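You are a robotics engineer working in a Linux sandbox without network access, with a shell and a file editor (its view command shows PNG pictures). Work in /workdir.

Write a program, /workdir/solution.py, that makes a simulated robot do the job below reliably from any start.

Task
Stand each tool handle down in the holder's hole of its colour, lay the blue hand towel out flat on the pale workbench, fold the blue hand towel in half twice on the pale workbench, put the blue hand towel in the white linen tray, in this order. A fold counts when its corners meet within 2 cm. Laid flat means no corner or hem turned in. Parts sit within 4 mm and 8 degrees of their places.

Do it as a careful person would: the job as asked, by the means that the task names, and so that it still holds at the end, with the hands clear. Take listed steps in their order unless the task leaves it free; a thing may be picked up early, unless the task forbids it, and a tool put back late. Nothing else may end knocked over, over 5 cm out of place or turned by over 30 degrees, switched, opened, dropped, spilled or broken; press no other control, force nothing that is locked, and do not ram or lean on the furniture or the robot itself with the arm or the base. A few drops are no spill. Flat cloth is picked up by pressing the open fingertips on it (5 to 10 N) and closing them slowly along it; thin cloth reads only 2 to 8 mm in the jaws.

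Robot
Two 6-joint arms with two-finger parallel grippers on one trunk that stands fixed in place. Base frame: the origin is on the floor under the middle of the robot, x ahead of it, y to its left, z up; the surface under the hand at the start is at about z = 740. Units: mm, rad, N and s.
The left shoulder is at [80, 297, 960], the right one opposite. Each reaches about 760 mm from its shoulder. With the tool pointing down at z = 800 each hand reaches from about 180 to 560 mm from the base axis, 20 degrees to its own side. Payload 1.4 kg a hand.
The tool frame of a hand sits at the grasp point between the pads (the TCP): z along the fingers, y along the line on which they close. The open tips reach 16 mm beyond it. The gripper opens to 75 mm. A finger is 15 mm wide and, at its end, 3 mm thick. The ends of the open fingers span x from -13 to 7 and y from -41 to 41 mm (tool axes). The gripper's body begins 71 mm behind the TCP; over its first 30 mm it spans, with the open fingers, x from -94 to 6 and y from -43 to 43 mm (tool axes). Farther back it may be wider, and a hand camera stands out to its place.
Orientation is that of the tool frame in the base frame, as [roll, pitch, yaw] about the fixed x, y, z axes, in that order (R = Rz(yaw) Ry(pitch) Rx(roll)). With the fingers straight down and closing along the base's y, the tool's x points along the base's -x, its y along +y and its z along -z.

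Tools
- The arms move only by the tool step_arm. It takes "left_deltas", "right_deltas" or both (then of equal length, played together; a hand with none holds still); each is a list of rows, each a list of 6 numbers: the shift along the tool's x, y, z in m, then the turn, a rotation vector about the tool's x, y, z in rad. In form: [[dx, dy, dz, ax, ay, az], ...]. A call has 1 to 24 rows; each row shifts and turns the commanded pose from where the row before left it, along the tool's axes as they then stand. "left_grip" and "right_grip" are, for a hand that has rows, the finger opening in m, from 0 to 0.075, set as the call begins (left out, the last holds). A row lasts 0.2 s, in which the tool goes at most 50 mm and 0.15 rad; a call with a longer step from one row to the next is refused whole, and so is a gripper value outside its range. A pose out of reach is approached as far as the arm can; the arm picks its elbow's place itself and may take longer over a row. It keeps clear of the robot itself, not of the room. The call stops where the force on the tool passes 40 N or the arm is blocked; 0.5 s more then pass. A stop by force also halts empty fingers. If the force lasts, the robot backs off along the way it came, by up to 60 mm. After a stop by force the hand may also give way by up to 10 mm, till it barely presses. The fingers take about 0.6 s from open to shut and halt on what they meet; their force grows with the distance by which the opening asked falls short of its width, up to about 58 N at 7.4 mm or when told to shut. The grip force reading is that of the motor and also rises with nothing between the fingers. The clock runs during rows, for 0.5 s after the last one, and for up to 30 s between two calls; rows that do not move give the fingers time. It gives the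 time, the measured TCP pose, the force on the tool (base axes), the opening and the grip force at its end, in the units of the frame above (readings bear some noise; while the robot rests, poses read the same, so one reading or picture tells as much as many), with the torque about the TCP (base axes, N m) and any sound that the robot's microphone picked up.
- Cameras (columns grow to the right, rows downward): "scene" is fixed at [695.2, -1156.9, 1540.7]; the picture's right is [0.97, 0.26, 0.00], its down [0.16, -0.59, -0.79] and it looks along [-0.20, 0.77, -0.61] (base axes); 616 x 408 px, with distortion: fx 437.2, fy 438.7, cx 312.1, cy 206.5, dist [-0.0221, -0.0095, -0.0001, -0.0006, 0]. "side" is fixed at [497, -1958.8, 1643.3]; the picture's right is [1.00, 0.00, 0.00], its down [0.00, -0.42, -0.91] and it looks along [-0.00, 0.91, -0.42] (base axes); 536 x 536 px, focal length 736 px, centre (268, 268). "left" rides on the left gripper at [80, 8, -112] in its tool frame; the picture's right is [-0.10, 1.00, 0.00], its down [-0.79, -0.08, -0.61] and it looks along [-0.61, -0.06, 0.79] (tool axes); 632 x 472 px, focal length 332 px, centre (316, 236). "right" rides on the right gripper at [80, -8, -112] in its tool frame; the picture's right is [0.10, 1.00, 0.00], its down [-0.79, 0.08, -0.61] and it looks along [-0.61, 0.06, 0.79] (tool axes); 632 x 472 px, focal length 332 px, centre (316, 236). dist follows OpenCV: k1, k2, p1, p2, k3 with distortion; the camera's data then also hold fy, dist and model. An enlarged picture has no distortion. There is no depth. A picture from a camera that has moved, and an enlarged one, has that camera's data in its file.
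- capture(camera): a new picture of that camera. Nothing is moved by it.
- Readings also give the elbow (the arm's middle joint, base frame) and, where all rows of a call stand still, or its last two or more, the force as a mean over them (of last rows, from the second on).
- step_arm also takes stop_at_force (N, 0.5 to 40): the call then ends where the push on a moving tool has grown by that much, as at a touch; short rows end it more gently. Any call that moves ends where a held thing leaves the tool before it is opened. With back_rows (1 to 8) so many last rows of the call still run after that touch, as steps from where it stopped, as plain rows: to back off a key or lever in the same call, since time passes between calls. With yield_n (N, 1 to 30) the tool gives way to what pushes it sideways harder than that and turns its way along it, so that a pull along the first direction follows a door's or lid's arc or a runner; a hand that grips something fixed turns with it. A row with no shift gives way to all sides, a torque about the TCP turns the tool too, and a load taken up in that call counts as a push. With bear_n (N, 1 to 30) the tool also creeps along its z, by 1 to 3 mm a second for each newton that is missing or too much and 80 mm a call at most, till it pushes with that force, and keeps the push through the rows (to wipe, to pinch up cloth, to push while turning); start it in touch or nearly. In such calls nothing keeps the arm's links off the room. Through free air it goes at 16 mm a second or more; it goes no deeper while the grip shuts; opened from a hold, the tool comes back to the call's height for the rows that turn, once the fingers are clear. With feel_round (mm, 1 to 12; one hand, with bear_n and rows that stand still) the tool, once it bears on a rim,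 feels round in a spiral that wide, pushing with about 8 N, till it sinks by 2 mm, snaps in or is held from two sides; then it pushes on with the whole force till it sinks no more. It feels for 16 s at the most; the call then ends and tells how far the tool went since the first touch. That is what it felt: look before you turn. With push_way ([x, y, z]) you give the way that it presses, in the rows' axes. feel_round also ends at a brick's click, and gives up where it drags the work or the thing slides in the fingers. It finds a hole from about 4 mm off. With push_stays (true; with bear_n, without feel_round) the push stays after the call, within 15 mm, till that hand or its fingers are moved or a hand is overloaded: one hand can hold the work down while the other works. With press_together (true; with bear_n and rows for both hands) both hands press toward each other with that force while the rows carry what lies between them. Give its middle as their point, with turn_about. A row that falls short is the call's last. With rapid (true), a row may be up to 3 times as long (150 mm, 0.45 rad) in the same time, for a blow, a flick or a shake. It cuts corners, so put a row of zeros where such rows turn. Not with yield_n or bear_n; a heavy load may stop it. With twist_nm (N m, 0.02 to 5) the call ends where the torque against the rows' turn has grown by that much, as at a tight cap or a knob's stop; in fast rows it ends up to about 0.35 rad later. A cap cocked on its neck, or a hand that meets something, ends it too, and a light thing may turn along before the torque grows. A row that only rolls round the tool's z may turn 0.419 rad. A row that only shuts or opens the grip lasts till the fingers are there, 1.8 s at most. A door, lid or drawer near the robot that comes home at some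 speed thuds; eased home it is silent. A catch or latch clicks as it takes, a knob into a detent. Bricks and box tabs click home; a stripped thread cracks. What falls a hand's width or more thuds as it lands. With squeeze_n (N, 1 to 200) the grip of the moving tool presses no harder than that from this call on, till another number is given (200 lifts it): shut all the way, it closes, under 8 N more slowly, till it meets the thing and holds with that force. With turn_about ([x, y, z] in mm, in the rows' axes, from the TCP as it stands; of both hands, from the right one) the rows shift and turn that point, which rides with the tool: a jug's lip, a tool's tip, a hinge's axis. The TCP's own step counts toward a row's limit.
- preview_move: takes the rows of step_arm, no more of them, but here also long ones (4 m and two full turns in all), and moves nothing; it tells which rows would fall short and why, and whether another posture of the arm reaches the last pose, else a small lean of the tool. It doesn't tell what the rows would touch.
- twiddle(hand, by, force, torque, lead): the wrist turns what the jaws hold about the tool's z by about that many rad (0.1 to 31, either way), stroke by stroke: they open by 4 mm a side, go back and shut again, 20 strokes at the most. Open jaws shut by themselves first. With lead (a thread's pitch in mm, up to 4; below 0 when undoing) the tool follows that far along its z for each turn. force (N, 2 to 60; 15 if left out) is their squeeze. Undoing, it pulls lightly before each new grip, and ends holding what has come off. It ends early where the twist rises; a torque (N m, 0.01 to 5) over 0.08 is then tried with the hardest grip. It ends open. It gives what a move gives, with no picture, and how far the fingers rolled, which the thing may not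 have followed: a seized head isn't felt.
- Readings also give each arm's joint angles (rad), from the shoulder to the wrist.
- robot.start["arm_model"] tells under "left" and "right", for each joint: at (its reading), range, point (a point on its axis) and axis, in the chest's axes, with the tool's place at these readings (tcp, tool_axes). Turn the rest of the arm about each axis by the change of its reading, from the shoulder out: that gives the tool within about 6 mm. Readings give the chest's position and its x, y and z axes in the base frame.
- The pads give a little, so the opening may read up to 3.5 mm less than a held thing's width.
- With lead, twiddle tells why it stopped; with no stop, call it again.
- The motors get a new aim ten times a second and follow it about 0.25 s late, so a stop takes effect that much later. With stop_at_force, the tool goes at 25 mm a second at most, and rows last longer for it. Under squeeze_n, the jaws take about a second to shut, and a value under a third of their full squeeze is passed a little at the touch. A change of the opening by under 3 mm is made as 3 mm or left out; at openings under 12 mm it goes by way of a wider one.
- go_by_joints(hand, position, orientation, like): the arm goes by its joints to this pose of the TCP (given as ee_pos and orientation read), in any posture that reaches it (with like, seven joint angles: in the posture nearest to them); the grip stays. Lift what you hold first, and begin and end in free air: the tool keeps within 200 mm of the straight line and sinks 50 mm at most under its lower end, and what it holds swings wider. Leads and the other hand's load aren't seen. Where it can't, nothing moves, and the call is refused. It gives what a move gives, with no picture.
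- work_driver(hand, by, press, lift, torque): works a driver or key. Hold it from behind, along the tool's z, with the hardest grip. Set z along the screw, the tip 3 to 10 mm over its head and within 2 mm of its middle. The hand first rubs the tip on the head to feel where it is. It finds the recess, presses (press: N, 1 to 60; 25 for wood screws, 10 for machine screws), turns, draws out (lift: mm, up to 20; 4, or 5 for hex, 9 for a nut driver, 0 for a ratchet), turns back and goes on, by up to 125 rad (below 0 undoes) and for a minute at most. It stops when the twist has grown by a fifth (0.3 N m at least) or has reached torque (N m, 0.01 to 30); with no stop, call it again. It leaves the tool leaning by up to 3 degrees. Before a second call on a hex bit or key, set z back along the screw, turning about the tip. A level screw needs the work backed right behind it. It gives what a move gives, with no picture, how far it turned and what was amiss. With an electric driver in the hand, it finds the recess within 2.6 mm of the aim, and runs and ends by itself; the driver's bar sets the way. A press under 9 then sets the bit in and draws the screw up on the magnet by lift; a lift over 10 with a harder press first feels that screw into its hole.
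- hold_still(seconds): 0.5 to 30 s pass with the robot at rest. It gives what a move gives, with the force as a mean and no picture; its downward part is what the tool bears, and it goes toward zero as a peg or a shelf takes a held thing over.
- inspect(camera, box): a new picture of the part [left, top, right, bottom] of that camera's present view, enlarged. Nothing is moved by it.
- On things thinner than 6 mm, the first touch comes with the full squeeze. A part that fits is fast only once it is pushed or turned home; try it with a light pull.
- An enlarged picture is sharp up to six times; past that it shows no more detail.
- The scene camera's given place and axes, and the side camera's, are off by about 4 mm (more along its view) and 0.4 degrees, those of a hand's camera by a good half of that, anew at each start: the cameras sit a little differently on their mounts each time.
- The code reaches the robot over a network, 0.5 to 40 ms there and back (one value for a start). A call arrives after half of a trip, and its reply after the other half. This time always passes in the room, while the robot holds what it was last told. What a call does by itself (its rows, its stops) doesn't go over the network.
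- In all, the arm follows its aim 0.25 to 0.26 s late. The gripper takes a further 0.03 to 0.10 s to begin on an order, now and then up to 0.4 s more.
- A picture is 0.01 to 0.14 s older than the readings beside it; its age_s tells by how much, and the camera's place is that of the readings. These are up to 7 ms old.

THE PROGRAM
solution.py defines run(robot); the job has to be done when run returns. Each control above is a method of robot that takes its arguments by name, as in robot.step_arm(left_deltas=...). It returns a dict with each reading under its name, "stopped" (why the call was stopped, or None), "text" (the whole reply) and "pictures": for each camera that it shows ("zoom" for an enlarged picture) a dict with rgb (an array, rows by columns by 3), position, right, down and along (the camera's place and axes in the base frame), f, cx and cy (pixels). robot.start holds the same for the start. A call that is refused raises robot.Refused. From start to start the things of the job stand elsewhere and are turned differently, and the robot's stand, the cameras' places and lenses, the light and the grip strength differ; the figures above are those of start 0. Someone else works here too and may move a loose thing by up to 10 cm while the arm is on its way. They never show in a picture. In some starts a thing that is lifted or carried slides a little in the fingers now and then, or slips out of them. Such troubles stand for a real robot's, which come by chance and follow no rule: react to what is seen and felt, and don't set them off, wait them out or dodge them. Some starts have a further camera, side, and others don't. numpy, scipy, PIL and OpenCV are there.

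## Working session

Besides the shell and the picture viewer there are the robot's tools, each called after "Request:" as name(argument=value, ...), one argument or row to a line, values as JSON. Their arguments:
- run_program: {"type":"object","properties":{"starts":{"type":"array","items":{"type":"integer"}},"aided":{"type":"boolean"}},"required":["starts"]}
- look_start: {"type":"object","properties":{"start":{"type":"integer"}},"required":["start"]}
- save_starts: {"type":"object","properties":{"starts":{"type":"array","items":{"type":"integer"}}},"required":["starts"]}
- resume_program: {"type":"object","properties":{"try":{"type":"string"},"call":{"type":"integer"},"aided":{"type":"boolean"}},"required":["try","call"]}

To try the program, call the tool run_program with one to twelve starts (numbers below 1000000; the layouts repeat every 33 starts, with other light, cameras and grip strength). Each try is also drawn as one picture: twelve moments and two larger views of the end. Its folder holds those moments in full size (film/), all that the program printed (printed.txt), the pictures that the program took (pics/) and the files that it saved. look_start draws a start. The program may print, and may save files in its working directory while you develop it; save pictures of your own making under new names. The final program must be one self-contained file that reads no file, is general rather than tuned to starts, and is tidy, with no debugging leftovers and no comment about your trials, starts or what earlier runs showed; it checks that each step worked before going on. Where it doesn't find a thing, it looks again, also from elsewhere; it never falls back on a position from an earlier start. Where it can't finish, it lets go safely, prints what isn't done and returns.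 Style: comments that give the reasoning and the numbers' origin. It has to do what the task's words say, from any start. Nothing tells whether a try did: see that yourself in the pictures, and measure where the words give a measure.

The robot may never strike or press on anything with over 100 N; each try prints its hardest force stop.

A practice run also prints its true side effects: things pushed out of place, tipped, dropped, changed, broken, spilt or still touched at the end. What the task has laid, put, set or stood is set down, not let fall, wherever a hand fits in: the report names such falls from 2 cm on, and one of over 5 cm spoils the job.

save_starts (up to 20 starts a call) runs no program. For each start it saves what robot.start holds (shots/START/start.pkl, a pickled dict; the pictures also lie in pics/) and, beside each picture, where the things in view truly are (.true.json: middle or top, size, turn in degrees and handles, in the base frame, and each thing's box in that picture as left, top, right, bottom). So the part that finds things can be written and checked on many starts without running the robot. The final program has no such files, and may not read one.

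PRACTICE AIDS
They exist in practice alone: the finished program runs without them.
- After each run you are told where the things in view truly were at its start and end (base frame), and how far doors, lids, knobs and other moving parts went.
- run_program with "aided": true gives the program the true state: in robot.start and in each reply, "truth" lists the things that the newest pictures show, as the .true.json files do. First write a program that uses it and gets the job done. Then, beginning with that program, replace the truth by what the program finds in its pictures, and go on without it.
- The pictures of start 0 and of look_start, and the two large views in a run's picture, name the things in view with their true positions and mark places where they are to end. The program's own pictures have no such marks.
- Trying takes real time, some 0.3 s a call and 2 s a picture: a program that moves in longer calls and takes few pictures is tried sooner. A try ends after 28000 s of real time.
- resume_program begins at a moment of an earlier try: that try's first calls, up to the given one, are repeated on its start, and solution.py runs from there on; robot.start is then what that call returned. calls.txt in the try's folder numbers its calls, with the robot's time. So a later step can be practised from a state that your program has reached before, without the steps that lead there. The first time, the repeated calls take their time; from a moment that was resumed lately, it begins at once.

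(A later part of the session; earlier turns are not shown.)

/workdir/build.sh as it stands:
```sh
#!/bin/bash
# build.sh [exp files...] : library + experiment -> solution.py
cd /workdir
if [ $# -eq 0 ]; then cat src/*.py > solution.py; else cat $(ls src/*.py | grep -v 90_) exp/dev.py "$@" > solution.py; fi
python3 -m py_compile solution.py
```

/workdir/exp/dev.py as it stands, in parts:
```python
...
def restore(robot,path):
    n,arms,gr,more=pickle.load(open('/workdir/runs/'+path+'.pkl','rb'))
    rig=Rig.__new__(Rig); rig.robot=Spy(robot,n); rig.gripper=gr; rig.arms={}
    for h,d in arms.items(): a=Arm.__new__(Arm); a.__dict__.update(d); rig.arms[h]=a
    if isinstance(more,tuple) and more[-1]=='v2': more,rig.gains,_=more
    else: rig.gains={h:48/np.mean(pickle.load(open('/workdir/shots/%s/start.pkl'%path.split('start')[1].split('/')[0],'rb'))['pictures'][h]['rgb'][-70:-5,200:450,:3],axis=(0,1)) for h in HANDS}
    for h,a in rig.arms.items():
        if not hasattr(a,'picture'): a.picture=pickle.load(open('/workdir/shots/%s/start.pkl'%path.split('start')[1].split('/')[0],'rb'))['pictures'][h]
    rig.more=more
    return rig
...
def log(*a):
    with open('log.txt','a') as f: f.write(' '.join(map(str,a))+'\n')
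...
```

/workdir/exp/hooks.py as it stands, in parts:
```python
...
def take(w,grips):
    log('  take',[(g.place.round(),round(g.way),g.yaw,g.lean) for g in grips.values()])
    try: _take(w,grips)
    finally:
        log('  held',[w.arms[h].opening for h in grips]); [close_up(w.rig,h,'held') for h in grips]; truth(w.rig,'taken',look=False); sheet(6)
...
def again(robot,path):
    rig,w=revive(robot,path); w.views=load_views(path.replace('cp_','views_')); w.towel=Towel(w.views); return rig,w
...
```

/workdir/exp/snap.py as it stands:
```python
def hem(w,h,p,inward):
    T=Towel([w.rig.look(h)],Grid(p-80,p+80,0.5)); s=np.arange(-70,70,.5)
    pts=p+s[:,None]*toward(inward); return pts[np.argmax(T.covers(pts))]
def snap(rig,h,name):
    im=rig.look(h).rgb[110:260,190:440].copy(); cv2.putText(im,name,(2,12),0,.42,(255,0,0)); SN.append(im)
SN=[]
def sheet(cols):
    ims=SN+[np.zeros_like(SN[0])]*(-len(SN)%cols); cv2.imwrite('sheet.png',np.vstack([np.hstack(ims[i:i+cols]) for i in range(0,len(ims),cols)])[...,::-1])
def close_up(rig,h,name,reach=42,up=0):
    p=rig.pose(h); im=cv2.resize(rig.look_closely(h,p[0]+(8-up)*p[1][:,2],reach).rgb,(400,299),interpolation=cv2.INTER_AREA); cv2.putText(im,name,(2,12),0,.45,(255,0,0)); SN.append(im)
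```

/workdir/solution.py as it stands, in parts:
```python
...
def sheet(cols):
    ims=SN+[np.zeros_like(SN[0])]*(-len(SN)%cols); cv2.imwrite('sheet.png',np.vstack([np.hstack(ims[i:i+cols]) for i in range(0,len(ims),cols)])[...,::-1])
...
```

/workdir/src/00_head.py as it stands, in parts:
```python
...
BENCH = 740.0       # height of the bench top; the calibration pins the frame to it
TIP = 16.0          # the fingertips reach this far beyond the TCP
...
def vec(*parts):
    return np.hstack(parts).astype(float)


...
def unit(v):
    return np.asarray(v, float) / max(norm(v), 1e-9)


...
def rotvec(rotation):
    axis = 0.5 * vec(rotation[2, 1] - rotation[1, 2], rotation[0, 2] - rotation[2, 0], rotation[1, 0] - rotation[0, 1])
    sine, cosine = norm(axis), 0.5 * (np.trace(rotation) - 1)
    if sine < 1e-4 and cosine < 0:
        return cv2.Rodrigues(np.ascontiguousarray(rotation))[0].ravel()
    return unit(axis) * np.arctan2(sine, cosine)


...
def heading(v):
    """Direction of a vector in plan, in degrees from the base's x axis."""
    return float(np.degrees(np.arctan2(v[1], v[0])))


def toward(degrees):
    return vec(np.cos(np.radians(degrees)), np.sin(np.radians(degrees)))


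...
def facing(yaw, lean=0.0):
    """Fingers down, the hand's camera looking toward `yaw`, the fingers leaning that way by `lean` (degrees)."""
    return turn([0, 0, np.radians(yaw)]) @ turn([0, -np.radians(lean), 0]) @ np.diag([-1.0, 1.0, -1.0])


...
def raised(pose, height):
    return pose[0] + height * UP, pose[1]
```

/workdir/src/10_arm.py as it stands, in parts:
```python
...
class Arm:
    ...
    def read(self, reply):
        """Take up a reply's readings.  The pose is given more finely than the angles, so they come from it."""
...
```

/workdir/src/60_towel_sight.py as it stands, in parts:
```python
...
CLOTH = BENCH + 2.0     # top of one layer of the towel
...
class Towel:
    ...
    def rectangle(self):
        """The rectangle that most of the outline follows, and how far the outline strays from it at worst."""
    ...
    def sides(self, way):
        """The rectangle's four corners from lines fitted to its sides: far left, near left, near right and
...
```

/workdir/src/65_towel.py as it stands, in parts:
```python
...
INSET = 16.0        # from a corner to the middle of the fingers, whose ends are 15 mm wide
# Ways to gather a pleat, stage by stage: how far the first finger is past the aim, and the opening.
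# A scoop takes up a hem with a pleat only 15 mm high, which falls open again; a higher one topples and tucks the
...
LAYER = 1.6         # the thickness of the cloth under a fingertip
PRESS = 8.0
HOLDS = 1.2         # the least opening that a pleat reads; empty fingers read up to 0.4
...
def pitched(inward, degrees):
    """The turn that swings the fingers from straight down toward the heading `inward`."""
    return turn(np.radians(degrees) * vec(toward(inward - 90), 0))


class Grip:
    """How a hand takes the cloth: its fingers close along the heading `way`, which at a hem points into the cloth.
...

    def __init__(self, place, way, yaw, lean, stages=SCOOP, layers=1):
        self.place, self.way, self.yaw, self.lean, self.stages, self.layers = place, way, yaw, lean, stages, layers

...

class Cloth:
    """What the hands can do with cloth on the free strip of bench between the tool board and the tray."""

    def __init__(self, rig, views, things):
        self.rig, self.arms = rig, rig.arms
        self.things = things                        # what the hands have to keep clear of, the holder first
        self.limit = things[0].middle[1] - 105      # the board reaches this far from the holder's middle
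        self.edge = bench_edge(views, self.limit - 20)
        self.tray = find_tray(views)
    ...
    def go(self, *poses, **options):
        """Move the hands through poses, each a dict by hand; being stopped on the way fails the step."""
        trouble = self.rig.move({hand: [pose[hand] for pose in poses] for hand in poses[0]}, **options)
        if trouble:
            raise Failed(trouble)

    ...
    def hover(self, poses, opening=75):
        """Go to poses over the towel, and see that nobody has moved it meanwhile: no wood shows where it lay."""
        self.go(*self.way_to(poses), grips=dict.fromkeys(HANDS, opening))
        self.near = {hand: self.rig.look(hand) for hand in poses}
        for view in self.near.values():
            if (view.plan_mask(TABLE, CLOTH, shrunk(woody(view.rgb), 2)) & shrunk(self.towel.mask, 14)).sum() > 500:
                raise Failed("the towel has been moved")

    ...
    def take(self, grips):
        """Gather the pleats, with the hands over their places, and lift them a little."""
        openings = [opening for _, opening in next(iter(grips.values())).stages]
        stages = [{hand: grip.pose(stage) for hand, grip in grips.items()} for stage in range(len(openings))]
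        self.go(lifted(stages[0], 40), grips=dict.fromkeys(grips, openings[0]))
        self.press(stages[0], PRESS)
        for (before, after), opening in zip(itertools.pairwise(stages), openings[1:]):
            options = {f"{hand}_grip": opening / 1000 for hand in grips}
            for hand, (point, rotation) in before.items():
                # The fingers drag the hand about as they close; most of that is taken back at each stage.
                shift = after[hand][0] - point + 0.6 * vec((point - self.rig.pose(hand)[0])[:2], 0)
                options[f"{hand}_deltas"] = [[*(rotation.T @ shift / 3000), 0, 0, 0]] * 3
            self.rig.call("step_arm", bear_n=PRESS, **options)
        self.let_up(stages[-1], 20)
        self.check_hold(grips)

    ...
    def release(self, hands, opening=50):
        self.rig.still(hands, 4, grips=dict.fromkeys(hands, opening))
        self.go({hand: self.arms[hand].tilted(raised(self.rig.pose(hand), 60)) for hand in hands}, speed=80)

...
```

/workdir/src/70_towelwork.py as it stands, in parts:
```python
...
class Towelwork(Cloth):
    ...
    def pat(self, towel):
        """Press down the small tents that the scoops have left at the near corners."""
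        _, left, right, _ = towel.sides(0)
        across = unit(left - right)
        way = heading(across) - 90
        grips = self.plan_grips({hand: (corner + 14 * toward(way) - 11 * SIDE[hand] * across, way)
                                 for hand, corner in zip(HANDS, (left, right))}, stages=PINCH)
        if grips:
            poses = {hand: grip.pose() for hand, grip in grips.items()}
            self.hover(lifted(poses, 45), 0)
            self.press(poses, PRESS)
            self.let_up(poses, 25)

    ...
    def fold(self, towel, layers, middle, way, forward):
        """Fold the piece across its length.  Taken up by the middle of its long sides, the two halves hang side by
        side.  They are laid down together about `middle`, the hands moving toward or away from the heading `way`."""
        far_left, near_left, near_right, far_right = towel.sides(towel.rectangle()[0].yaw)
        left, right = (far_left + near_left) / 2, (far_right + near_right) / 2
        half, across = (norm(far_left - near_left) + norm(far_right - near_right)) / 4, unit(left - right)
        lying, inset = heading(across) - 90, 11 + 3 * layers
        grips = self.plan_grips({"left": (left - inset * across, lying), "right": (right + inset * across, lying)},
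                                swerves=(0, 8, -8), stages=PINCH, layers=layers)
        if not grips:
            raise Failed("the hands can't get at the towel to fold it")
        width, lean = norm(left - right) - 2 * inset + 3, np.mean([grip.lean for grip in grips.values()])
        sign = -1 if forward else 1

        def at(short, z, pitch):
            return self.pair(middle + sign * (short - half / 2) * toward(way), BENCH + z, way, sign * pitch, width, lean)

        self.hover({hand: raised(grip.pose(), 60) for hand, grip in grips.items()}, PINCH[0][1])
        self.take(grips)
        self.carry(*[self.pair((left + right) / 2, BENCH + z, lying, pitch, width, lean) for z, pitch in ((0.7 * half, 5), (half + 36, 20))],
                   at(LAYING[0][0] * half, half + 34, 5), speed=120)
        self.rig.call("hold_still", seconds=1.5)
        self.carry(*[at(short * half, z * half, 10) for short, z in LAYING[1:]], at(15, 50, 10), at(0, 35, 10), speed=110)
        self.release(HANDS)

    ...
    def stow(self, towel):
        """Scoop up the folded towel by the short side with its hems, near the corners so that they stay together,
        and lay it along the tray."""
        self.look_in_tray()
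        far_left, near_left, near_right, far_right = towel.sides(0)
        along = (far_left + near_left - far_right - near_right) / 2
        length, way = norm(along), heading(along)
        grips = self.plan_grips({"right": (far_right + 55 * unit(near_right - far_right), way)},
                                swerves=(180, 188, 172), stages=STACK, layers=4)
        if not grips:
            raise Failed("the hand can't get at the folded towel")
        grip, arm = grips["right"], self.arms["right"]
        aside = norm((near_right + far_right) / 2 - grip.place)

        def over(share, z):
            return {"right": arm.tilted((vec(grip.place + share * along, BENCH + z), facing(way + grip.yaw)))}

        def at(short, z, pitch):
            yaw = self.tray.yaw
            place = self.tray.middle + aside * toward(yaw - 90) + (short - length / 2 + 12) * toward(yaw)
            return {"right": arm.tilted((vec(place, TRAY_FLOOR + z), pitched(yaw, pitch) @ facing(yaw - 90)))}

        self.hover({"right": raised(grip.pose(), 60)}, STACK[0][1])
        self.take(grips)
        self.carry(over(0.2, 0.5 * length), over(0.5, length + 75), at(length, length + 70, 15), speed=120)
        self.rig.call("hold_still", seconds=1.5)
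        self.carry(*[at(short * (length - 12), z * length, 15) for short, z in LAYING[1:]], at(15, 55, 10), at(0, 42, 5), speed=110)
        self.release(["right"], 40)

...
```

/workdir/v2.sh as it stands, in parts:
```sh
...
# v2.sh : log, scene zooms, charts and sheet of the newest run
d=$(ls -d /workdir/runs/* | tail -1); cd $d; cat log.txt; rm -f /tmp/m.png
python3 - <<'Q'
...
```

Request:
run_program(
  starts=[330,332,335,337],
  aided=true,
)

```text
start 330: the program ran to its end; ended at 351 s after 244 calls; force stops 0; side effects: none; picture: runs/094_start330/film.png
truly, at the start (base frame, mm): clay tool holder middle [562.0, 240.0, 771.0], turned -90.0 degrees; red round brush middle [302.0, 245.0, 767.0], turned 135.0 degrees; blue flat brush middle [347.0, 246.0, 767.0], turned 135.0 degrees; green loop tool middle [392.0, 243.0, 767.0], turned 134.0 degrees; yellow ball tool middle [437.0, 245.0, 767.0], turned 139.0 degrees; black paddle tool middle [482.0, 244.0, 767.0], turned 137.0 degrees; blue hand towel middle [421.0, -159.0, 757.0], its own corners [[488.0, -135.0, 741.0], [516.0, -221.0, 789.0], [389.0, -273.0, 741.0], [226.0, -81.0, 734.0]], 35% lying open; pale workbench top [582.0, -150.0, 740.0], turned -90.0 degrees; kit tray top [469.0, -439.0, 744.0], turned -109.0 degrees; tool rest middle [392.0, 274.0, 757.0], turned -90.0 degrees; tool board middle [437.0, 240.0, 744.0], turned -90.0 degrees
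truly, at the end (base frame, mm): clay tool holder middle [562.0, 240.0, 771.0], turned -90.0 degrees; red round brush middle [302.0, 245.0, 767.0], turned 135.0 degrees; blue flat brush middle [347.0, 246.0, 767.0], turned 135.0 degrees; green loop tool middle [392.0, 243.0, 767.0], turned 134.0 degrees; yellow ball tool middle [437.0, 245.0, 767.0], turned 139.0 degrees; black paddle tool middle [482.0, 244.0, 767.0], turned 137.0 degrees; blue hand towel middle [399.0, -29.0, 754.0], its own corners [[384.0, -100.0, 743.0], [428.0, -129.0, 741.0], [436.0, -134.0, 741.0], [385.0, -130.0, 741.0]], 16% lying open; pale workbench top [582.0, -150.0, 740.0], turned -90.0 degrees; kit tray top [469.0, -439.0, 744.0], turned -109.0 degrees; tool board middle [437.0, 240.0, 744.0], turned -90.0 degrees; tool rest middle [392.0, 274.0, 757.0], turned -90.0 degrees; white linen tray middle [469.0, -439.0, 755.0], turned -109.0 degrees
calibrated: pictures agree within 0.76 mm
the towel: the hands can't get at the towel to fold it
the towel: step_arm was refused: row 1 steps farther than a row can; nothing moved
EXC RuntimeError('enough') [('main', 1841), ('run', 1600), ('s2', 1837)]

start 332: the program ran to its end; ended at 280 s after 203 calls; force stops 1, the hardest at 40 N; side effects: none; picture: runs/094_start332/film.png
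truly, at the start (base frame, mm): clay tool holder middle [512.0, 240.0, 771.0], turned -90.0 degrees; red round brush middle [252.0, 245.0, 767.0], turned 135.0 degrees; blue flat brush middle [297.0, 246.0, 767.0], turned 135.0 degrees; green loop tool middle [342.0, 243.0, 767.0], turned 134.0 degrees; yellow ball tool middle [387.0, 245.0, 767.0], turned 139.0 degrees; black paddle tool middle [432.0, 244.0, 767.0], turned 137.0 degrees; blue hand towel middle [371.0, -159.0, 757.0], its own corners [[438.0, -135.0, 741.0], [466.0, -221.0, 789.0], [339.0, -273.0, 741.0], [176.0, -81.0, 734.0]], 35% lying open; pale workbench top [532.0, -150.0, 740.0], turned -90.0 degrees; kit tray top [424.0, -437.0, 744.0], turned -96.0 degrees; tool rest middle [342.0, 274.0, 757.0], turned -90.0 degrees; tool board middle [387.0, 240.0, 744.0], turned -90.0 degrees
truly, at the end (base frame, mm): clay tool holder middle [512.0, 240.0, 771.0], turned -90.0 degrees; red round brush middle [252.0, 245.0, 767.0], turned 135.0 degrees; blue flat brush middle [297.0, 246.0, 767.0], turned 135.0 degrees; green loop tool middle [342.0, 243.0, 767.0], turned 134.0 degrees; yellow ball tool middle [387.0, 245.0, 767.0], turned 139.0 degrees; black paddle tool middle [432.0, 244.0, 767.0], turned 137.0 degrees; blue hand towel middle [453.0, -76.0, 742.0], its own corners [[268.0, -78.0, 741.0], [507.0, -249.0, 741.0], [507.0, -259.0, 741.0], [264.0, -86.0, 741.0]], 51% lying open; pale workbench top [532.0, -150.0, 740.0], turned -90.0 degrees; kit tray top [424.0, -437.0, 744.0], turned -96.0 degrees; tool board middle [387.0, 240.0, 744.0], turned -90.0 degrees; tool rest middle [342.0, 274.0, 757.0], turned -90.0 degrees; white linen tray middle [424.0, -437.0, 755.0], turned -96.0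 degrees
calibrated: pictures agree within 0.89 mm
the towel: stopped in row 1 (right hand): the force on the tool passed its limit at 40 N (the readings are from after the stop); the commanded pose is now the measured one
the towel: the hands can't get at the towel to fold it
the towel: the hands can't get at the towel to fold it
the towel: the hands can't get at the towel to fold it
EXC RuntimeError('enough') [('main', 1841), ('run', 1600), ('s2', 1837)]

start 335: the program ran to its end; ended at 304 s after 224 calls; force stops 0; side effects: none; picture: runs/094_start335/film.png
truly, at the start (base frame, mm): clay tool holder middle [512.0, 290.0, 771.0], turned -90.0 degrees; red round brush middle [252.0, 295.0, 767.0], turned 135.0 degrees; blue flat brush middle [297.0, 296.0, 767.0], turned 135.0 degrees; green loop tool middle [342.0, 293.0, 767.0], turned 134.0 degrees; yellow ball tool middle [387.0, 295.0, 767.0], turned 139.0 degrees; black paddle tool middle [432.0, 294.0, 767.0], turned 137.0 degrees; blue hand towel middle [371.0, -108.0, 757.0], its own corners [[438.0, -85.0, 741.0], [466.0, -171.0, 789.0], [339.0, -223.0, 741.0], [176.0, -31.0, 734.0]], 35% lying open; pale workbench top [532.0, -100.0, 740.0], turned -90.0 degrees; kit tray top [422.0, -388.0, 744.0], turned -82.0 degrees; tool rest middle [342.0, 324.0, 757.0], turned -90.0 degrees; tool board middle [387.0, 290.0, 744.0], turned -90.0 degrees; white linen tray middle [422.0, -388.0, 755.0], turned -82.0 degrees
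truly, at the end (base frame, mm): clay tool holder middle [512.0, 290.0, 771.0], turned -90.0 degrees; red round brush middle [252.0, 295.0, 767.0], turned 135.0 degrees; blue flat brush middle [297.0, 296.0, 767.0], turned 135.0 degrees; green loop tool middle [342.0, 293.0, 767.0], turned 134.0 degrees; yellow ball tool middle [387.0, 295.0, 767.0], turned 139.0 degrees; black paddle tool middle [432.0, 294.0, 767.0], turned 137.0 degrees; blue hand towel middle [418.0, -370.0, 758.0], its own corners [[320.0, -447.0, 745.0], [320.0, -454.0, 747.0], [306.0, -461.0, 745.0], [391.0, -390.0, 745.0]], 23% lying open; pale workbench top [532.0, -100.0, 740.0], turned -90.0 degrees; kit tray top [422.0, -388.0, 744.0], turned -82.0 degrees; tool rest middle [342.0, 324.0, 757.0], turned -90.0 degrees; tool board middle [387.0, 290.0, 744.0], turned -90.0 degrees; white linen tray middle [422.0, -388.0, 755.0], turned -82.0 degrees; teal t-shirt middle [727.0, -519.0, 770.0], its own corners (two of the hem, then the upper outer ends) [[694.0, -447.0, 741.0], [690.0, -535.0, 747.0], [652.0, -563.0, 741.0], [765.0, -421.0, 741.0]], the middle of its top edge [769.0, -604.0, 742.0], 17% lying open
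calibrated: pictures agree within 1.10 mm
the towel: out of reach
left over []

start 337: the program ran to its end; ended at 291 s after 228 calls; force stops 0; side effects: none; picture: runs/094_start337/film.png
truly, at the start (base frame, mm): clay tool holder middle [512.0, 340.0, 771.0], turned -90.0 degrees; red round brush middle [252.0, 345.0, 767.0], turned 135.0 degrees; blue flat brush middle [297.0, 346.0, 767.0], turned 135.0 degrees; green loop tool middle [342.0, 343.0, 767.0], turned 134.0 degrees; yellow ball tool middle [387.0, 345.0, 767.0], turned 139.0 degrees; black paddle tool middle [432.0, 344.0, 767.0], turned 137.0 degrees; blue hand towel middle [371.0, -58.0, 757.0], its own corners [[438.0, -35.0, 741.0], [466.0, -121.0, 789.0], [339.0, -173.0, 741.0], [176.0, 19.0, 734.0]], 35% lying open; pale workbench top [532.0, -50.0, 740.0], turned -90.0 degrees; kit tray top [376.0, -347.0, 744.0], turned -90.0 degrees; tool rest middle [342.0, 374.0, 757.0], turned -90.0 degrees; tool board middle [387.0, 340.0, 744.0], turned -90.0 degrees; white linen tray middle [376.0, -347.0, 755.0], turned -90.0 degrees
truly, at the end (base frame, mm): clay tool holder middle [512.0, 340.0, 771.0], turned -90.0 degrees; red round brush middle [252.0, 345.0, 767.0], turned 135.0 degrees; blue flat brush middle [297.0, 346.0, 767.0], turned 135.0 degrees; green loop tool middle [342.0, 343.0, 767.0], turned 134.0 degrees; yellow ball tool middle [387.0, 345.0, 767.0], turned 139.0 degrees; black paddle tool middle [432.0, 344.0, 767.0], turned 137.0 degrees; blue hand towel middle [370.0, 84.0, 753.0], its own corners [[488.0, 129.0, 741.0], [519.0, 164.0, 741.0], [398.0, -80.0, 747.0], [388.0, -72.0, 741.0]], 35% lying open; pale workbench top [532.0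, -50.0, 740.0], turned -90.0 degrees; kit tray top [376.0, -347.0, 744.0], turned -90.0 degrees; tool board middle [387.0, 340.0, 744.0], turned -90.0 degrees; tool rest middle [342.0, 374.0, 757.0], turned -90.0 degrees; white linen tray middle [376.0, -347.0, 755.0], turned -90.0 degrees
calibrated: pictures agree within 0.90 mm
the towel: out of reach
EXC Failed('out of reach') [('main', 1841), ('run', 1619), ('let_go', 1593), ('release', 1384), ('go', 1255)]
```

```bash
cd /workdir; cat > v3.sh <<'E'
#!/bin/bash
# v3.sh run : one row of charts a start
python3 - "$@" <<'Q'
import glob,sys,cv2,numpy as np
rows=[]
for d in sorted(sum([glob.glob('/workdir/runs/'+a+'*') for a in sys.argv[1:]],[])):
    ims=[cv2.resize(cv2.imread(f),(187,260),interpolation=cv2.INTER_AREA) for f in sorted(glob.glob(d+'/chart*.png'))][:10]
    if not ims: continue
    r=np.hstack(ims); cv2.putText(r,d.split('start')[1],(3,14),0,.5,(0,0,255),2); rows.append(r)
W=max(r.shape[1] for r in rows); cv2.imwrite('/tmp/m.png',np.vstack([np.pad(r,((0,2),(0,W-r.shape[1]),(0,0))) for r in rows]))
Q
E
chmod +x v3.sh; ./v3.sh 094; for n in 330 332 335 337; do echo == $n; grep -v CHECKP runs/094_start$n/log.txt | uniq -f 2 | cut -c1-200 | awk '/preview/{c++; if(c>2)next} !/preview/{c=0} {print}'; done
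```

```text
== 330
PRINT calibrated: pictures agree within 0.76 mm
edge 216.0 limit 130.39481097860397 tray (array([ 453.4, -448.8]), -19.093490600585938)
   01 34 open 0.35 top 802.0 rect [ 374.5 -162.8] 5 [296.7 189.8] stray 61 area 49072.0 edges [102, 145, 252, 268]
   34     [[488, -135, 741], [516, -221, 789], [389, -273, 741], [226, -81, 734]] open 0.35 top 802.0 pairs 268 145 spread 327
   02 56 open 0.39 top 791.0 rect [ 422.5 -101.7] 73 [266.6 252.5] stray 83 area 53962.0 edges [102, 247, 294, 238]
   56     [[488, -136, 741], [516, -221, 789], [275, -193, 741], [386, 79, 741]] open 0.39 top 791.0 pairs 238 247 spread 330
  take [(array([362.,  60.]), -35, -90.0, 8), (array([ 264., -183.]), -13, 90.0, 8)]
  held [2.5, 2.8]
   70 taken [[488, -136, 741], [516, -221, 789], [290, -193, 768], [391, 72, 757]] open 0.37 top 791.0 pairs 230 229 spread 320
   03 91 open 0.98 top 752.0 rect [468.1 -66.7] -1 [470.3 291.4] stray 6 area 137602.0 edges [292, 467, 297, 466]
   91     [[718, 87, 741], [718, -205, 741], [251, -207, 741], [252, 90, 741]] open 0.98 top 752.0 pairs 466 467 spread 552
   04 110 open 0.99 top 746.0 rect [467.6 -67. ] -1 [471.3 291.1] stray 5 area 138014.0 edges [292, 474, 296, 472]
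   110     [[718, 87, 741], [718, -205, 741], [244, -206, 741], [246, 90, 741]] open 0.99 top 746.0 pairs 472 474 spread 557
  take [(array([469.,  65.]), -1, -90.0, 8), (array([ 466., -198.]), -1, 90.0, 8)]
  held [2.7, 2.1]
   128 taken [[702, 85, 741], [697, -209, 741], [259, -206, 741], [266, 92, 741]] open 0.92 top 766.0 pairs 436 438 spread 530
   05 147 open 0.51 top 757.0 rect [445.9 -81.1] -33 [298.4 233.9] stray 3 area 70270.0 edges [293, 10, 297, 6]
   147     [[275, -85, 741], [521, -244, 741], [518, -254, 741], [271, -89, 741]] open 0.51 top 757.0 pairs 6 10 spread 297
PRINT the towel: the hands can't get at the towel to fold it
   06 162 open 0.51 top 757.0 rect [446.6 -80.8] -33 [297.5 234.4] stray 3 area 70206.0 edges [293, 10, 297, 6]
   162     [[275, -85, 741], [521, -244, 741], [518, -254, 741], [271, -89, 741]] open 0.51 top 757.0 pairs 6 10 spread 297
  take [(array([501.,   3.]), -33, -82.0, 24), (array([ 392., -165.]), -33, 90.0, 8)]
  held [2.0, 5.7]
   181 taken [[288, -98, 741], [508, -237, 741], [505, -242, 741], [286, -102, 741]] open 0.45 top 778.0 pairs 4 6 spread 260
   07 198 open 0.28 top 763.0 rect [384.8 -81.7] -90 [246.4 153.9] stray 15 area 38205.0 edges [22, 8, 26, 7]
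   198     [[464, -170, 742], [468, -192, 741], [469, -200, 742], [460, -176, 741]] open 0.28 top 763.0 pairs 7 8 spread 30
  take [(array([386.,  49.]), -75, -82.0, -8), (array([ 306., -187.]), 4, 90.0, 8)]
  held [2.7, 4.8]
   216 taken [[437, -159, 743], [434, -180, 741], [435, -172, 746], [436, -170, 742]] open 0.23 top 793.0 pairs 11 9 spread 21
PRINT the towel: step_arm was refused: row 1 steps farther than a row can; nothing moved
   ! 219 ['left hand out of reach, approached as far as the arm can: row 5 (row 5: the arm would meet the other arm; short by 16.0 mm and 0.105 rad)']
   08 233 open 0.18 top 792.0 rect [337.8 -70.9] -70 [211.6 108.2] stray 21 area 22492.0 edges [65, 10, 49, 33]
   233     [[367, -117, 742], [426, -144, 741], [436, -141, 741], [387, -143, 741]] open 0.18 top 792.0 pairs 33 10 spread 73
PRINT EXC RuntimeError('enough') [('main', 1841), ('run', 1600), ('s2', 1837)]
== 332
PRINT calibrated: pictures agree within 0.89 mm
edge 171.0 limit 136.01365221363844 tray (array([ 415.9, -439.5]), -5.599342346191406)
   01 34 open 0.35 top 802.0 rect [ 329.2 -153.9] -11 [311.1 151.6] stray 55 area 48028.0 edges [102, 145, 252, 268]
   34     [[438, -135, 741], [466, -221, 789], [339, -273, 741], [176, -81, 734]] open 0.35 top 802.0 pairs 268 145 spread 327
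   02 53 open 0.38 top 794.0 rect [372.8 -94.5] 77 [257.8 248.3] stray 82 area 51830.0 edges [102, 237, 292, 242]
   53     [[438, -135, 741], [466, -221, 789], [235, -194, 741], [330, 82, 741]] open 0.38 top 794.0 pairs 242 237 spread 336
  take [(array([313.,  69.]), -33, -90.0, 8), (array([ 226., -177.]), -9, 90.0, 8)]
   ! 61 ['stops so far: 1, the hardest at 40 N', 'stopped in row 1 (right hand): the force on the tool passed its limit at 40 N (the readings are from after the stop); the commanded pose is now the me
  held [36.4, 37.0]
   63 taken [[438, -135, 741], [466, -221, 789], [235, -194, 741], [332, 81, 741]] open 0.38 top 794.0 pairs 241 237 spread 334
PRINT the towel: stopped in row 1 (right hand): the force on the tool passed its limit at 40 N (the readings are from after the stop); the commanded pose is now the measured one
   03 75 open 0.38 top 794.0 rect [373.3 -95.3] 76 [256.3 247.9] stray 82 area 51484.0 edges [102, 237, 290, 234]
   75     [[438, -135, 741], [466, -221, 789], [235, -194, 741], [338, 77, 741]] open 0.38 top 794.0 pairs 234 237 spread 328
  take [(array([317.,  64.]), -38, -90.0, 8), (array([ 227., -178.]), -10, 90.0, 8)]
  held [2.2, 2.2]
   91 taken [[438, -135, 741], [466, -221, 789], [239, -201, 772], [344, 75, 760]] open 0.35 top 791.0 pairs 231 229 spread 321
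   04 112 open 0.98 top 754.0 rect [467.6 -60.8] 0 [470.1 293.7] stray 5 area 138643.0 edges [291, 469, 297, 466]
   112     [[712, 86, 741], [711, -205, 741], [242, -208, 743], [246, 89, 741]] open 0.98 top 754.0 pairs 466 469 spread 554
   05 132 open 0.99 top 746.0 rect [465.7 -61.3] 0 [470.5 292.9] stray 4 area 138614.0 edges [291, 476, 296, 475]
   132     [[712, 86, 741], [711, -205, 741], [235, -208, 741], [237, 88, 741]] open 0.99 top 746.0 pairs 475 476 spread 560
  take [(array([466.,  71.]), 0, -90.0, 8), (array([ 466., -194.]), 0, 90.0, 8)]
  held [2.0, 2.2]
   151 taken [[693, 88, 741], [692, -203, 741], [255, -210, 741], [255, 88, 741]] open 0.92 top 769.0 pairs 438 437 spread 530
   06 170 open 0.51 top 756.0 rect [445.  -78.5] -35 [295.6 234.1] stray 3 area 69661.0 edges [294, 10, 298, 9]
   170     [[268, -78, 741], [507, -249, 741], [507, -259, 741], [264, -86, 741]] open 0.51 top 756.0 pairs 9 10 spread 300
PRINT the towel: the hands can't get at the towel to fold it
   07 185 open 0.51 top 756.0 rect [444. -78.] -35 [297.5 234.6] stray 3 area 70255.0 edges [294, 10, 298, 9]
   185     [[268, -78, 741], [507, -249, 741], [507, -259, 741], [264, -86, 741]] open 0.51 top 756.0 pairs 9 10 spread 300
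PRINT the towel: the hands can't get at the towel to fold it
   08 200 open 0.51 top 756.0 rect [444.9 -77.7] -35 [297.6 235.1] stray 3 area 70419.0 edges [294, 10, 298, 9]
   200     [[268, -78, 741], [507, -249, 741], [507, -259, 741], [264, -86, 741]] open 0.51 top 756.0 pairs 9 10 spread 300
PRINT the towel: the hands can't get at the towel to fold it
PRINT EXC RuntimeError('enough') [('main', 1841), ('run', 1600), ('s2', 1837)]
== 335
PRINT calibrated: pictures agree within 1.10 mm
edge 183.0 limit 182.91639413217763 tray (array([ 423.9, -391.4]), 8.746161460876465)
   01 34 open 0.35 top 802.0 rect [ 341.9 -104.9] -13 [308.1 147.2] stray 57 area 47891.0 edges [102, 145, 252, 268]
   34     [[438, -85, 741], [466, -171, 789], [339, -223, 741], [176, -31, 734]] open 0.35 top 802.0 pairs 268 145 spread 327
   02 57 open 0.38 top 791.0 rect [391.  -41.5] 71 [265.8 252.5] stray 93 area 51758.0 edges [101, 236, 294, 247]
   57     [[438, -86, 741], [466, -170, 789], [237, -140, 741], [333, 138, 741]] open 0.38 top 791.0 pairs 247 236 spread 339
  take [(array([328., 125.]), -35, -90.0, 8), (array([ 241., -125.]), -6, 90.0, 8)]
  held [2.1, 2.1]
   74 taken [[438, -86, 741], [466, -170, 789], [249, -136, 766], [331, 133, 765]] open 0.37 top 791.0 pairs 245 221 spread 333
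   03 95 open 0.98 top 753.0 rect [462.  -18.7] 0 [470.9 291.7] stray 8 area 137863.0 edges [290, 464, 296, 468]
   95     [[695, 129, 741], [694, -161, 741], [230, -165, 742], [227, 131, 741]] open 0.98 top 753.0 pairs 468 464 spread 551
   preview 96 left hand would fall short: row 24 (row 24: the arm would meet the robot's body; short by 6.0 mm and 0.0 rad; no clear posture reaches the last pose from here; it does with the tool turn
   preview 98 left hand would fall short: row 24 (row 24: the arm would meet the robot's body; short by 10.0 mm and 0.0 rad; no clear posture reaches the last pose from here; it does with the tool tur
   04 115 open 0.98 top 753.0 rect [461.5 -18.1] 0 [470.  293.1] stray 6 area 138388.0 edges [290, 464, 296, 468]
   115     [[695, 129, 741], [694, -161, 741], [230, -165, 742], [227, 131, 741]] open 0.98 top 753.0 pairs 468 464 spread 551
  take [(array([462., 115.]), 0, -90.0, 8), (array([ 462., -151.]), 0, 90.0, 8)]
  held [2.1, 2.1]
   134 taken [[669, 136, 741], [675, -156, 741], [242, -167, 741], [239, 131, 741]] open 0.93 top 767.0 pairs 430 433 spread 524
   05 152 open 0.51 top 756.0 rect [448.3 -23.2] -33 [296. 234.] stray 3 area 69703.0 edges [293, 12, 298, 9]
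   152     [[262, -32, 741], [509, -189, 741], [505, -200, 741], [255, -38, 741]] open 0.51 top 756.0 pairs 9 12 spread 298
  take [(array([503.,  60.]), -33, -90.0, 8), (array([ 393., -107.]), -33, 90.0, 8)]
  held [1.8, 3.5]
   172 taken [[267, -52, 741], [489, -183, 741], [485, -188, 741], [266, -56, 741]] open 0.45 top 775.0 pairs 4 6 spread 258
   ! 179 ['left hand out of reach, approached as far as the arm can: row 1 (row 1: the arm would meet the other arm; short by 3.0 mm and 0.0 rad)']
PRINT the towel: out of reach
   06 191 open 0.26 top 768.0 rect [390.9 -35.7] -90 [239.7 148.9] stray 6 area 35764.0 edges [7, 5, 15, 7]
   191     [[447, -146, 741], [454, -147, 742], [456, -151, 741], [441, -150, 741]] open 0.26 top 768.0 pairs 7 5 spread 15
  tray [ 424.9 -393.4] 8
   196 tray [[447, -146, 741], [454, -147, 742], [456, -151, 741], [441, -150, 741]] open 0.26 top 768.0 pairs 7 5 spread 15
  take [(array([ 409., -156.]), 90, 270.0, 8)]
  held [2.4]
   211 taken [[422, -150, 748], [432, -133, 755], [441, -136, 761], [421, -152, 750]] open 0.24 top 775.0 pairs 3 11 spread 28
  tray [ 424.9 -393.4] 8
   224 tray [[320, -447, 745], [320, -454, 747], [306, -461, 745], [391, -390, 745]] open 0.23 top 793.0 pairs 91 16 spread 111
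PRINT left over []
== 337
PRINT calibrated: pictures agree within 0.90 mm
edge 180.0 limit 235.2317457934352 tray (array([ 373.8, -345.4]), -0.9315567016601562)
   01 34 open 0.35 top 802.0 rect [335.2 -54.9] 5 [288.6 186.6] stray 56 area 47156.0 edges [102, 145, 252, 268]
   34     [[438, -35, 741], [466, -121, 789], [339, -173, 741], [176, 19, 734]] open 0.35 top 802.0 pairs 268 145 spread 327
   02 53 open 0.41 top 791.0 rect [380.5  14.6] 70 [267.2 263.7] stray 93 area 55212.0 edges [102, 262, 294, 247]
   53     [[438, -35, 741], [466, -120, 789], [213, -73, 741], [340, 192, 741]] open 0.41 top 791.0 pairs 247 262 spread 340
   preview 54 right hand would fall short: row 23, 24 (row 23: the arm would meet the robot's body; short by 5.0 mm and 0.0 rad; no clear posture reaches the last pose from here; it does with the tool
   preview 55 right hand would fall short: row 24 (row 24: the arm would meet the robot's body; short by 19.0 mm and 0.017 rad; no clear posture reaches the last pose from here; it does with the tool 
   03 82 open 0.33 top 788.0 rect [401.4  22.5] -3 [195.1 263.5] stray 68 area 44776.0 edges [68, 177, 274, 253]
   82     [[449, -52, 743], [466, -104, 784], [294, -98, 741], [333, 173, 741]] open 0.33 top 788.0 pairs 253 177 spread 310
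  take [(array([328., 160.]), -20, -90.0, 8), (array([297., -80.]), -15, 90.0, 8)]
  held [2.2, 2.2]
   98 taken [[449, -52, 744], [466, -103, 784], [302, -99, 765], [340, 168, 769]] open 0.32 top 788.0 pairs 247 165 spread 299
   04 119 open 0.98 top 757.0 rect [467.5  40. ] 1 [462.  289.7] stray 6 area 134461.0 edges [290, 462, 296, 465]
   119     [[701, 188, 741], [703, -102, 741], [241, -114, 744], [236, 182, 741]] open 0.98 top 757.0 pairs 465 462 spread 550
   05 139 open 0.99 top 748.0 rect [463.8  39.5] 0 [465.8 289.3] stray 6 area 135737.0 edges [290, 473, 294, 476]
   139     [[701, 188, 741], [703, -102, 741], [230, -112, 741], [225, 182, 741]] open 0.99 top 748.0 pairs 476 473 spread 558
  take [(array([462., 170.]), 1, -90.0, 8), (array([466., -91.]), 1, 90.0, 8)]
  held [1.9, 1.6]
   158 taken [[680, 190, 741], [684, -102, 741], [247, -112, 741], [244, 185, 741]] open 0.93 top 770.0 pairs 436 437 spread 528
   06 175 open 0.5 top 763.0 rect [447.1  23.5] -35 [294.9 231.6] stray 6 area 68577.0 edges [294, 13, 297, 10]
   175     [[265, 17, 743], [510, -146, 741], [506, -158, 741], [260, 9, 741]] open 0.5 top 763.0 pairs 10 13 spread 298
  take [(array([502., 105.]), -34, -90.0, 8), (array([392., -58.]), -34, 90.0, 13)]
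  held [1.9, 2.2]
   190 taken [[264, 13, 745], [508, -143, 741], [492, -146, 741], [272, -5, 741]] open 0.48 top 773.0 pairs 20 16 spread 290
   07 207 open 0.34 top 778.0 rect [417.9  23.6] 89 [250.5 200.9] stray 54 area 44645.0 edges [189, 146, 6, 171]
   207     [[350, 38, 742], [538, 19, 741], [458, -103, 741], [454, -98, 742]] open 0.34 top 778.0 pairs 171 146 spread 189
  take [(array([319., 117.]), -8, -90.0, 8), (array([309., -77.]), -1, 90.0, 13)]
  held [2.9, 2.6]
   221 taken [[348, 37, 741], [534, 37, 741], [434, -103, 741], [436, -100, 742]] open 0.31 top 786.0 pairs 163 172 spread 186
   ! 226 ['left hand out of reach, approached as far as the arm can: row 15 (row 15: the arm would meet the other arm; short by 4.0 mm and 0.017 rad)']
PRINT the towel: out of reach
   ! 228 ['right hand out of reach, approached as far as the arm can: row 1 (row 1: the arm would meet the other arm; short by 23.0 mm and 0.017 rad)']
PRINT EXC Failed('out of reach') [('main', 1841), ('run', 1619), ('let_go', 1593), ('release', 1384), ('go', 1255)]
```

View /tmp/m.png

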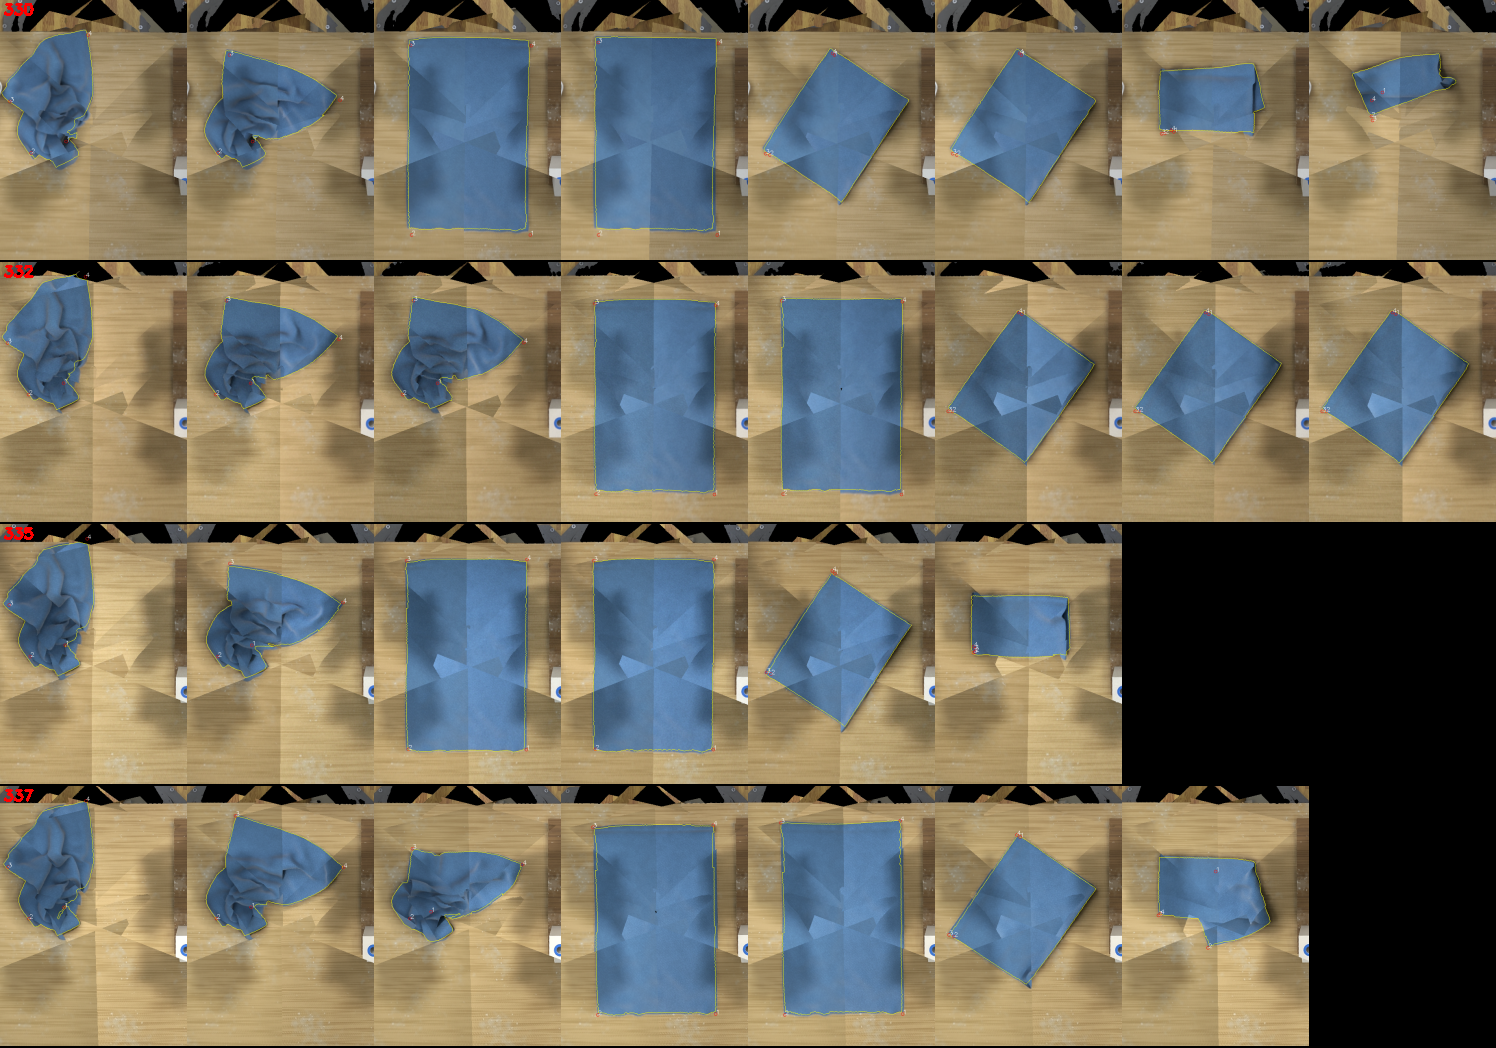

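```bash
cd /workdir && python3 - <<'E'
import cv2,numpy as np
def t(n,k):
    s=cv2.imread(f'runs/094_start{n}/sheet.png'); return s[299*(k//6):299*(k//6+1),400*(k%6):400*(k%6+1)]
r1=np.hstack([t(330,4),t(330,5),t(337,4),t(337,5)]); r2=np.hstack([t(335,4),t(335,5),t(335,7),t(335,8)])
cv2.imwrite('/tmp/m.png',np.vstack([r1,r2]))
E
```

```text
(no output)
```

View /tmp/m.png

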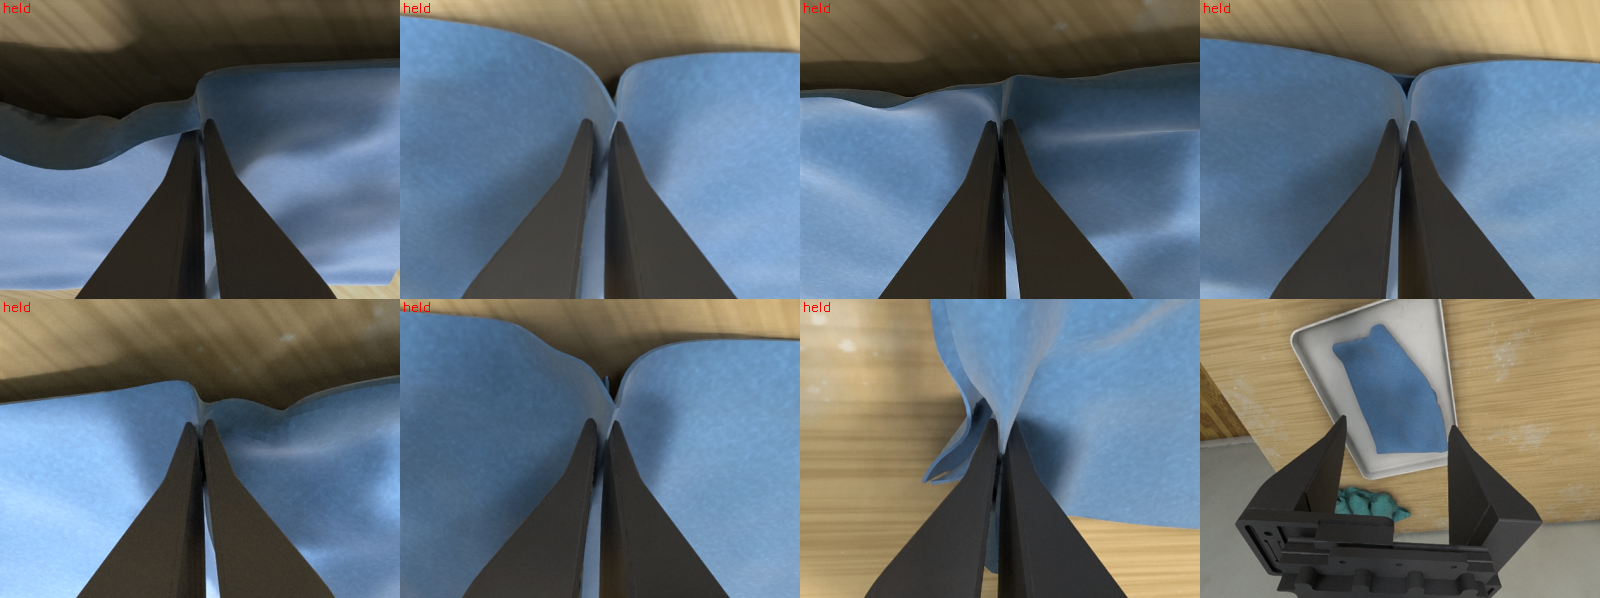

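```bash
cd /workdir && python3 - <<'E'
p='src/65_towel.py'; s=open(p).read()
a=s.index("# Ways to gather a pleat"); b=s.index("PRESS = 8.0")
s=s[:a]+'''# Ways to gather a pleat, stage by stage: how far the first finger is past the aim, the opening, and the pitch.
# A scoop takes up a hem with a pleat only 15 mm high, which falls open again; a higher one topples and tucks the
# hem in.  One finger starts on the bench beside the hem, the other on the cloth, and they meet half way.
SCOOP = [(-4, 37, 3.5), (2, 25, 3.5), (7.5, 14, 3.5), (14.5, 0, 3.5)]
# For the four layers of the folded towel the pitch grows, so that the first finger stays on the bench.
STACK = [(-7, 58, 8), (6, 43, 11), (18, 29, 16), (27, 18, 24), (38, 0, 24)]
PINCH = [(-opening / 2, opening, 0) for opening in (37, 25, 14, 0)]        # both fingers on the cloth
'''+s[b:]
a=s.index("    def __init__(self, place, way, yaw, lean, stages=SCOOP"); b=s.index("class Cloth:")
s=s[:a]+'''    def __init__(self, place, way, yaw, lean, stages=SCOOP):
        self.place, self.way, self.yaw, self.lean, self.stages = place, way, yaw, lean, stages

    def pose(self, stage=0):
        past, opening, pitch = self.stages[stage]
        rotation = pitched(self.way, pitch) @ facing(self.way + self.yaw, self.lean)
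        across = rotation[:, 1] * np.sign(rotation[:2, 1] @ toward(self.way))
        tip = vec(self.place + past * toward(self.way), (BENCH if pitch else CLOTH) + 7 * abs(np.sin(np.radians(self.lean))))
        return tip - TIP * rotation[:, 2] + across * opening / 2, rotation


'''+s[b:]
s=s.replace("openings = [opening for _, opening in next","openings = [opening for _, opening, _ in next")
s=s.replace('''[[*(rotation.T @ shift / 3000), 0, 0, 0]] * 3''','''[list(vec(rotation.T @ shift / 1000, rotvec(rotation.T @ after[hand][1])) / 3)] * 3''')
open(p,'w').write(s)
p='src/70_towelwork.py'; s=open(p).read()
s=s.replace(", stages=PINCH, layers=layers)",", stages=PINCH)").replace("stages=STACK, layers=4)","stages=STACK)")
open(p,'w').write(s)
E
cat > exp/t51.py <<'E'
def pinch(ops): return [(-o/2,o,0) for o in ops]
def main(robot):
    global PRESS
    rig,w=again(robot,'094_start337/cp_06'); T=w.towel
    fl,nl,nr,fr=T.sides(T.rectangle()[0].yaw); across=unit(fl+nl-fr-nr); lying=heading(across)-90; mid=(fr+nr)/2; along=unit(fr-nr)
    first=True
    for s,ins,ops,F in TRIALS:
        PRESS=F; st=pinch(ops); g=Grip(mid+s*along+ins*across,lying,90,10,st)
        if first: w.hover({'right':raised(g.pose(),60)},ops[0]); first=False
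        log('TRIAL',s,ins,ops,F)
        try: w.take({'right':g})
        except Failed as e: log(e)
        w.go({'right':raised(g.pose(-1),6)},speed=60); w.release(['right'],ops[0])
TRIALS=[(0,17,(37,25,14,0),16),(95,17,(55,42,28,14,0),8),(-90,17,(55,42,28,14,0),16),(60,110,(37,25,14,0),8),(-50,110,(55,42,28,14,0),16)]
E
./build.sh exp/snap.py exp/hooks.py exp/t51.py
```

```text
(no output)
```

Request:
resume_program(
  try="094_start337",
  call=175,
  aided=true,
)

```text
start 337: the program ran to its end; ended at 319 s after 82 calls; force stops 0; side effects: none; picture: runs/095_start337/film.png
truly, at the start (base frame, mm): clay tool holder middle [512.0, 340.0, 771.0], turned -90.0 degrees; red round brush middle [252.0, 345.0, 767.0], turned 135.0 degrees; blue flat brush middle [297.0, 346.0, 767.0], turned 135.0 degrees; green loop tool middle [342.0, 343.0, 767.0], turned 134.0 degrees; yellow ball tool middle [387.0, 345.0, 767.0], turned 139.0 degrees; black paddle tool middle [432.0, 344.0, 767.0], turned 137.0 degrees; blue hand towel middle [371.0, -58.0, 757.0], its own corners [[438.0, -35.0, 741.0], [466.0, -121.0, 789.0], [339.0, -173.0, 741.0], [176.0, 19.0, 734.0]], 35% lying open; pale workbench top [532.0, -50.0, 740.0], turned -90.0 degrees; kit tray top [376.0, -347.0, 744.0], turned -90.0 degrees; tool rest middle [342.0, 374.0, 757.0], turned -90.0 degrees; tool board middle [387.0, 340.0, 744.0], turned -90.0 degrees; white linen tray middle [376.0, -347.0, 755.0], turned -90.0 degrees
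truly, at the end (base frame, mm): clay tool holder middle [512.0, 340.0, 771.0], turned -90.0 degrees; red round brush middle [252.0, 345.0, 767.0], turned 135.0 degrees; blue flat brush middle [297.0, 346.0, 767.0], turned 135.0 degrees; green loop tool middle [342.0, 343.0, 767.0], turned 134.0 degrees; yellow ball tool middle [387.0, 345.0, 767.0], turned 139.0 degrees; black paddle tool middle [432.0, 344.0, 767.0], turned 137.0 degrees; blue hand towel middle [424.0, 8.0, 745.0], its own corners [[247.0, 1.0, 743.0], [484.0, -154.0, 741.0], [467.0, -167.0, 745.0], [252.0, -10.0, 741.0]], 46% lying open; pale workbench top [532.0, -50.0, 740.0], turned -90.0 degrees; kit tray top [376.0, -347.0, 744.0], turned -90.0 degrees; tool rest middle [342.0, 374.0, 757.0], turned -90.0 degrees; tool board middle [387.0, 340.0, 744.0], turned -90.0 degrees; white linen tray middle [376.0, -347.0, 755.0], turned -90.0 degrees
```

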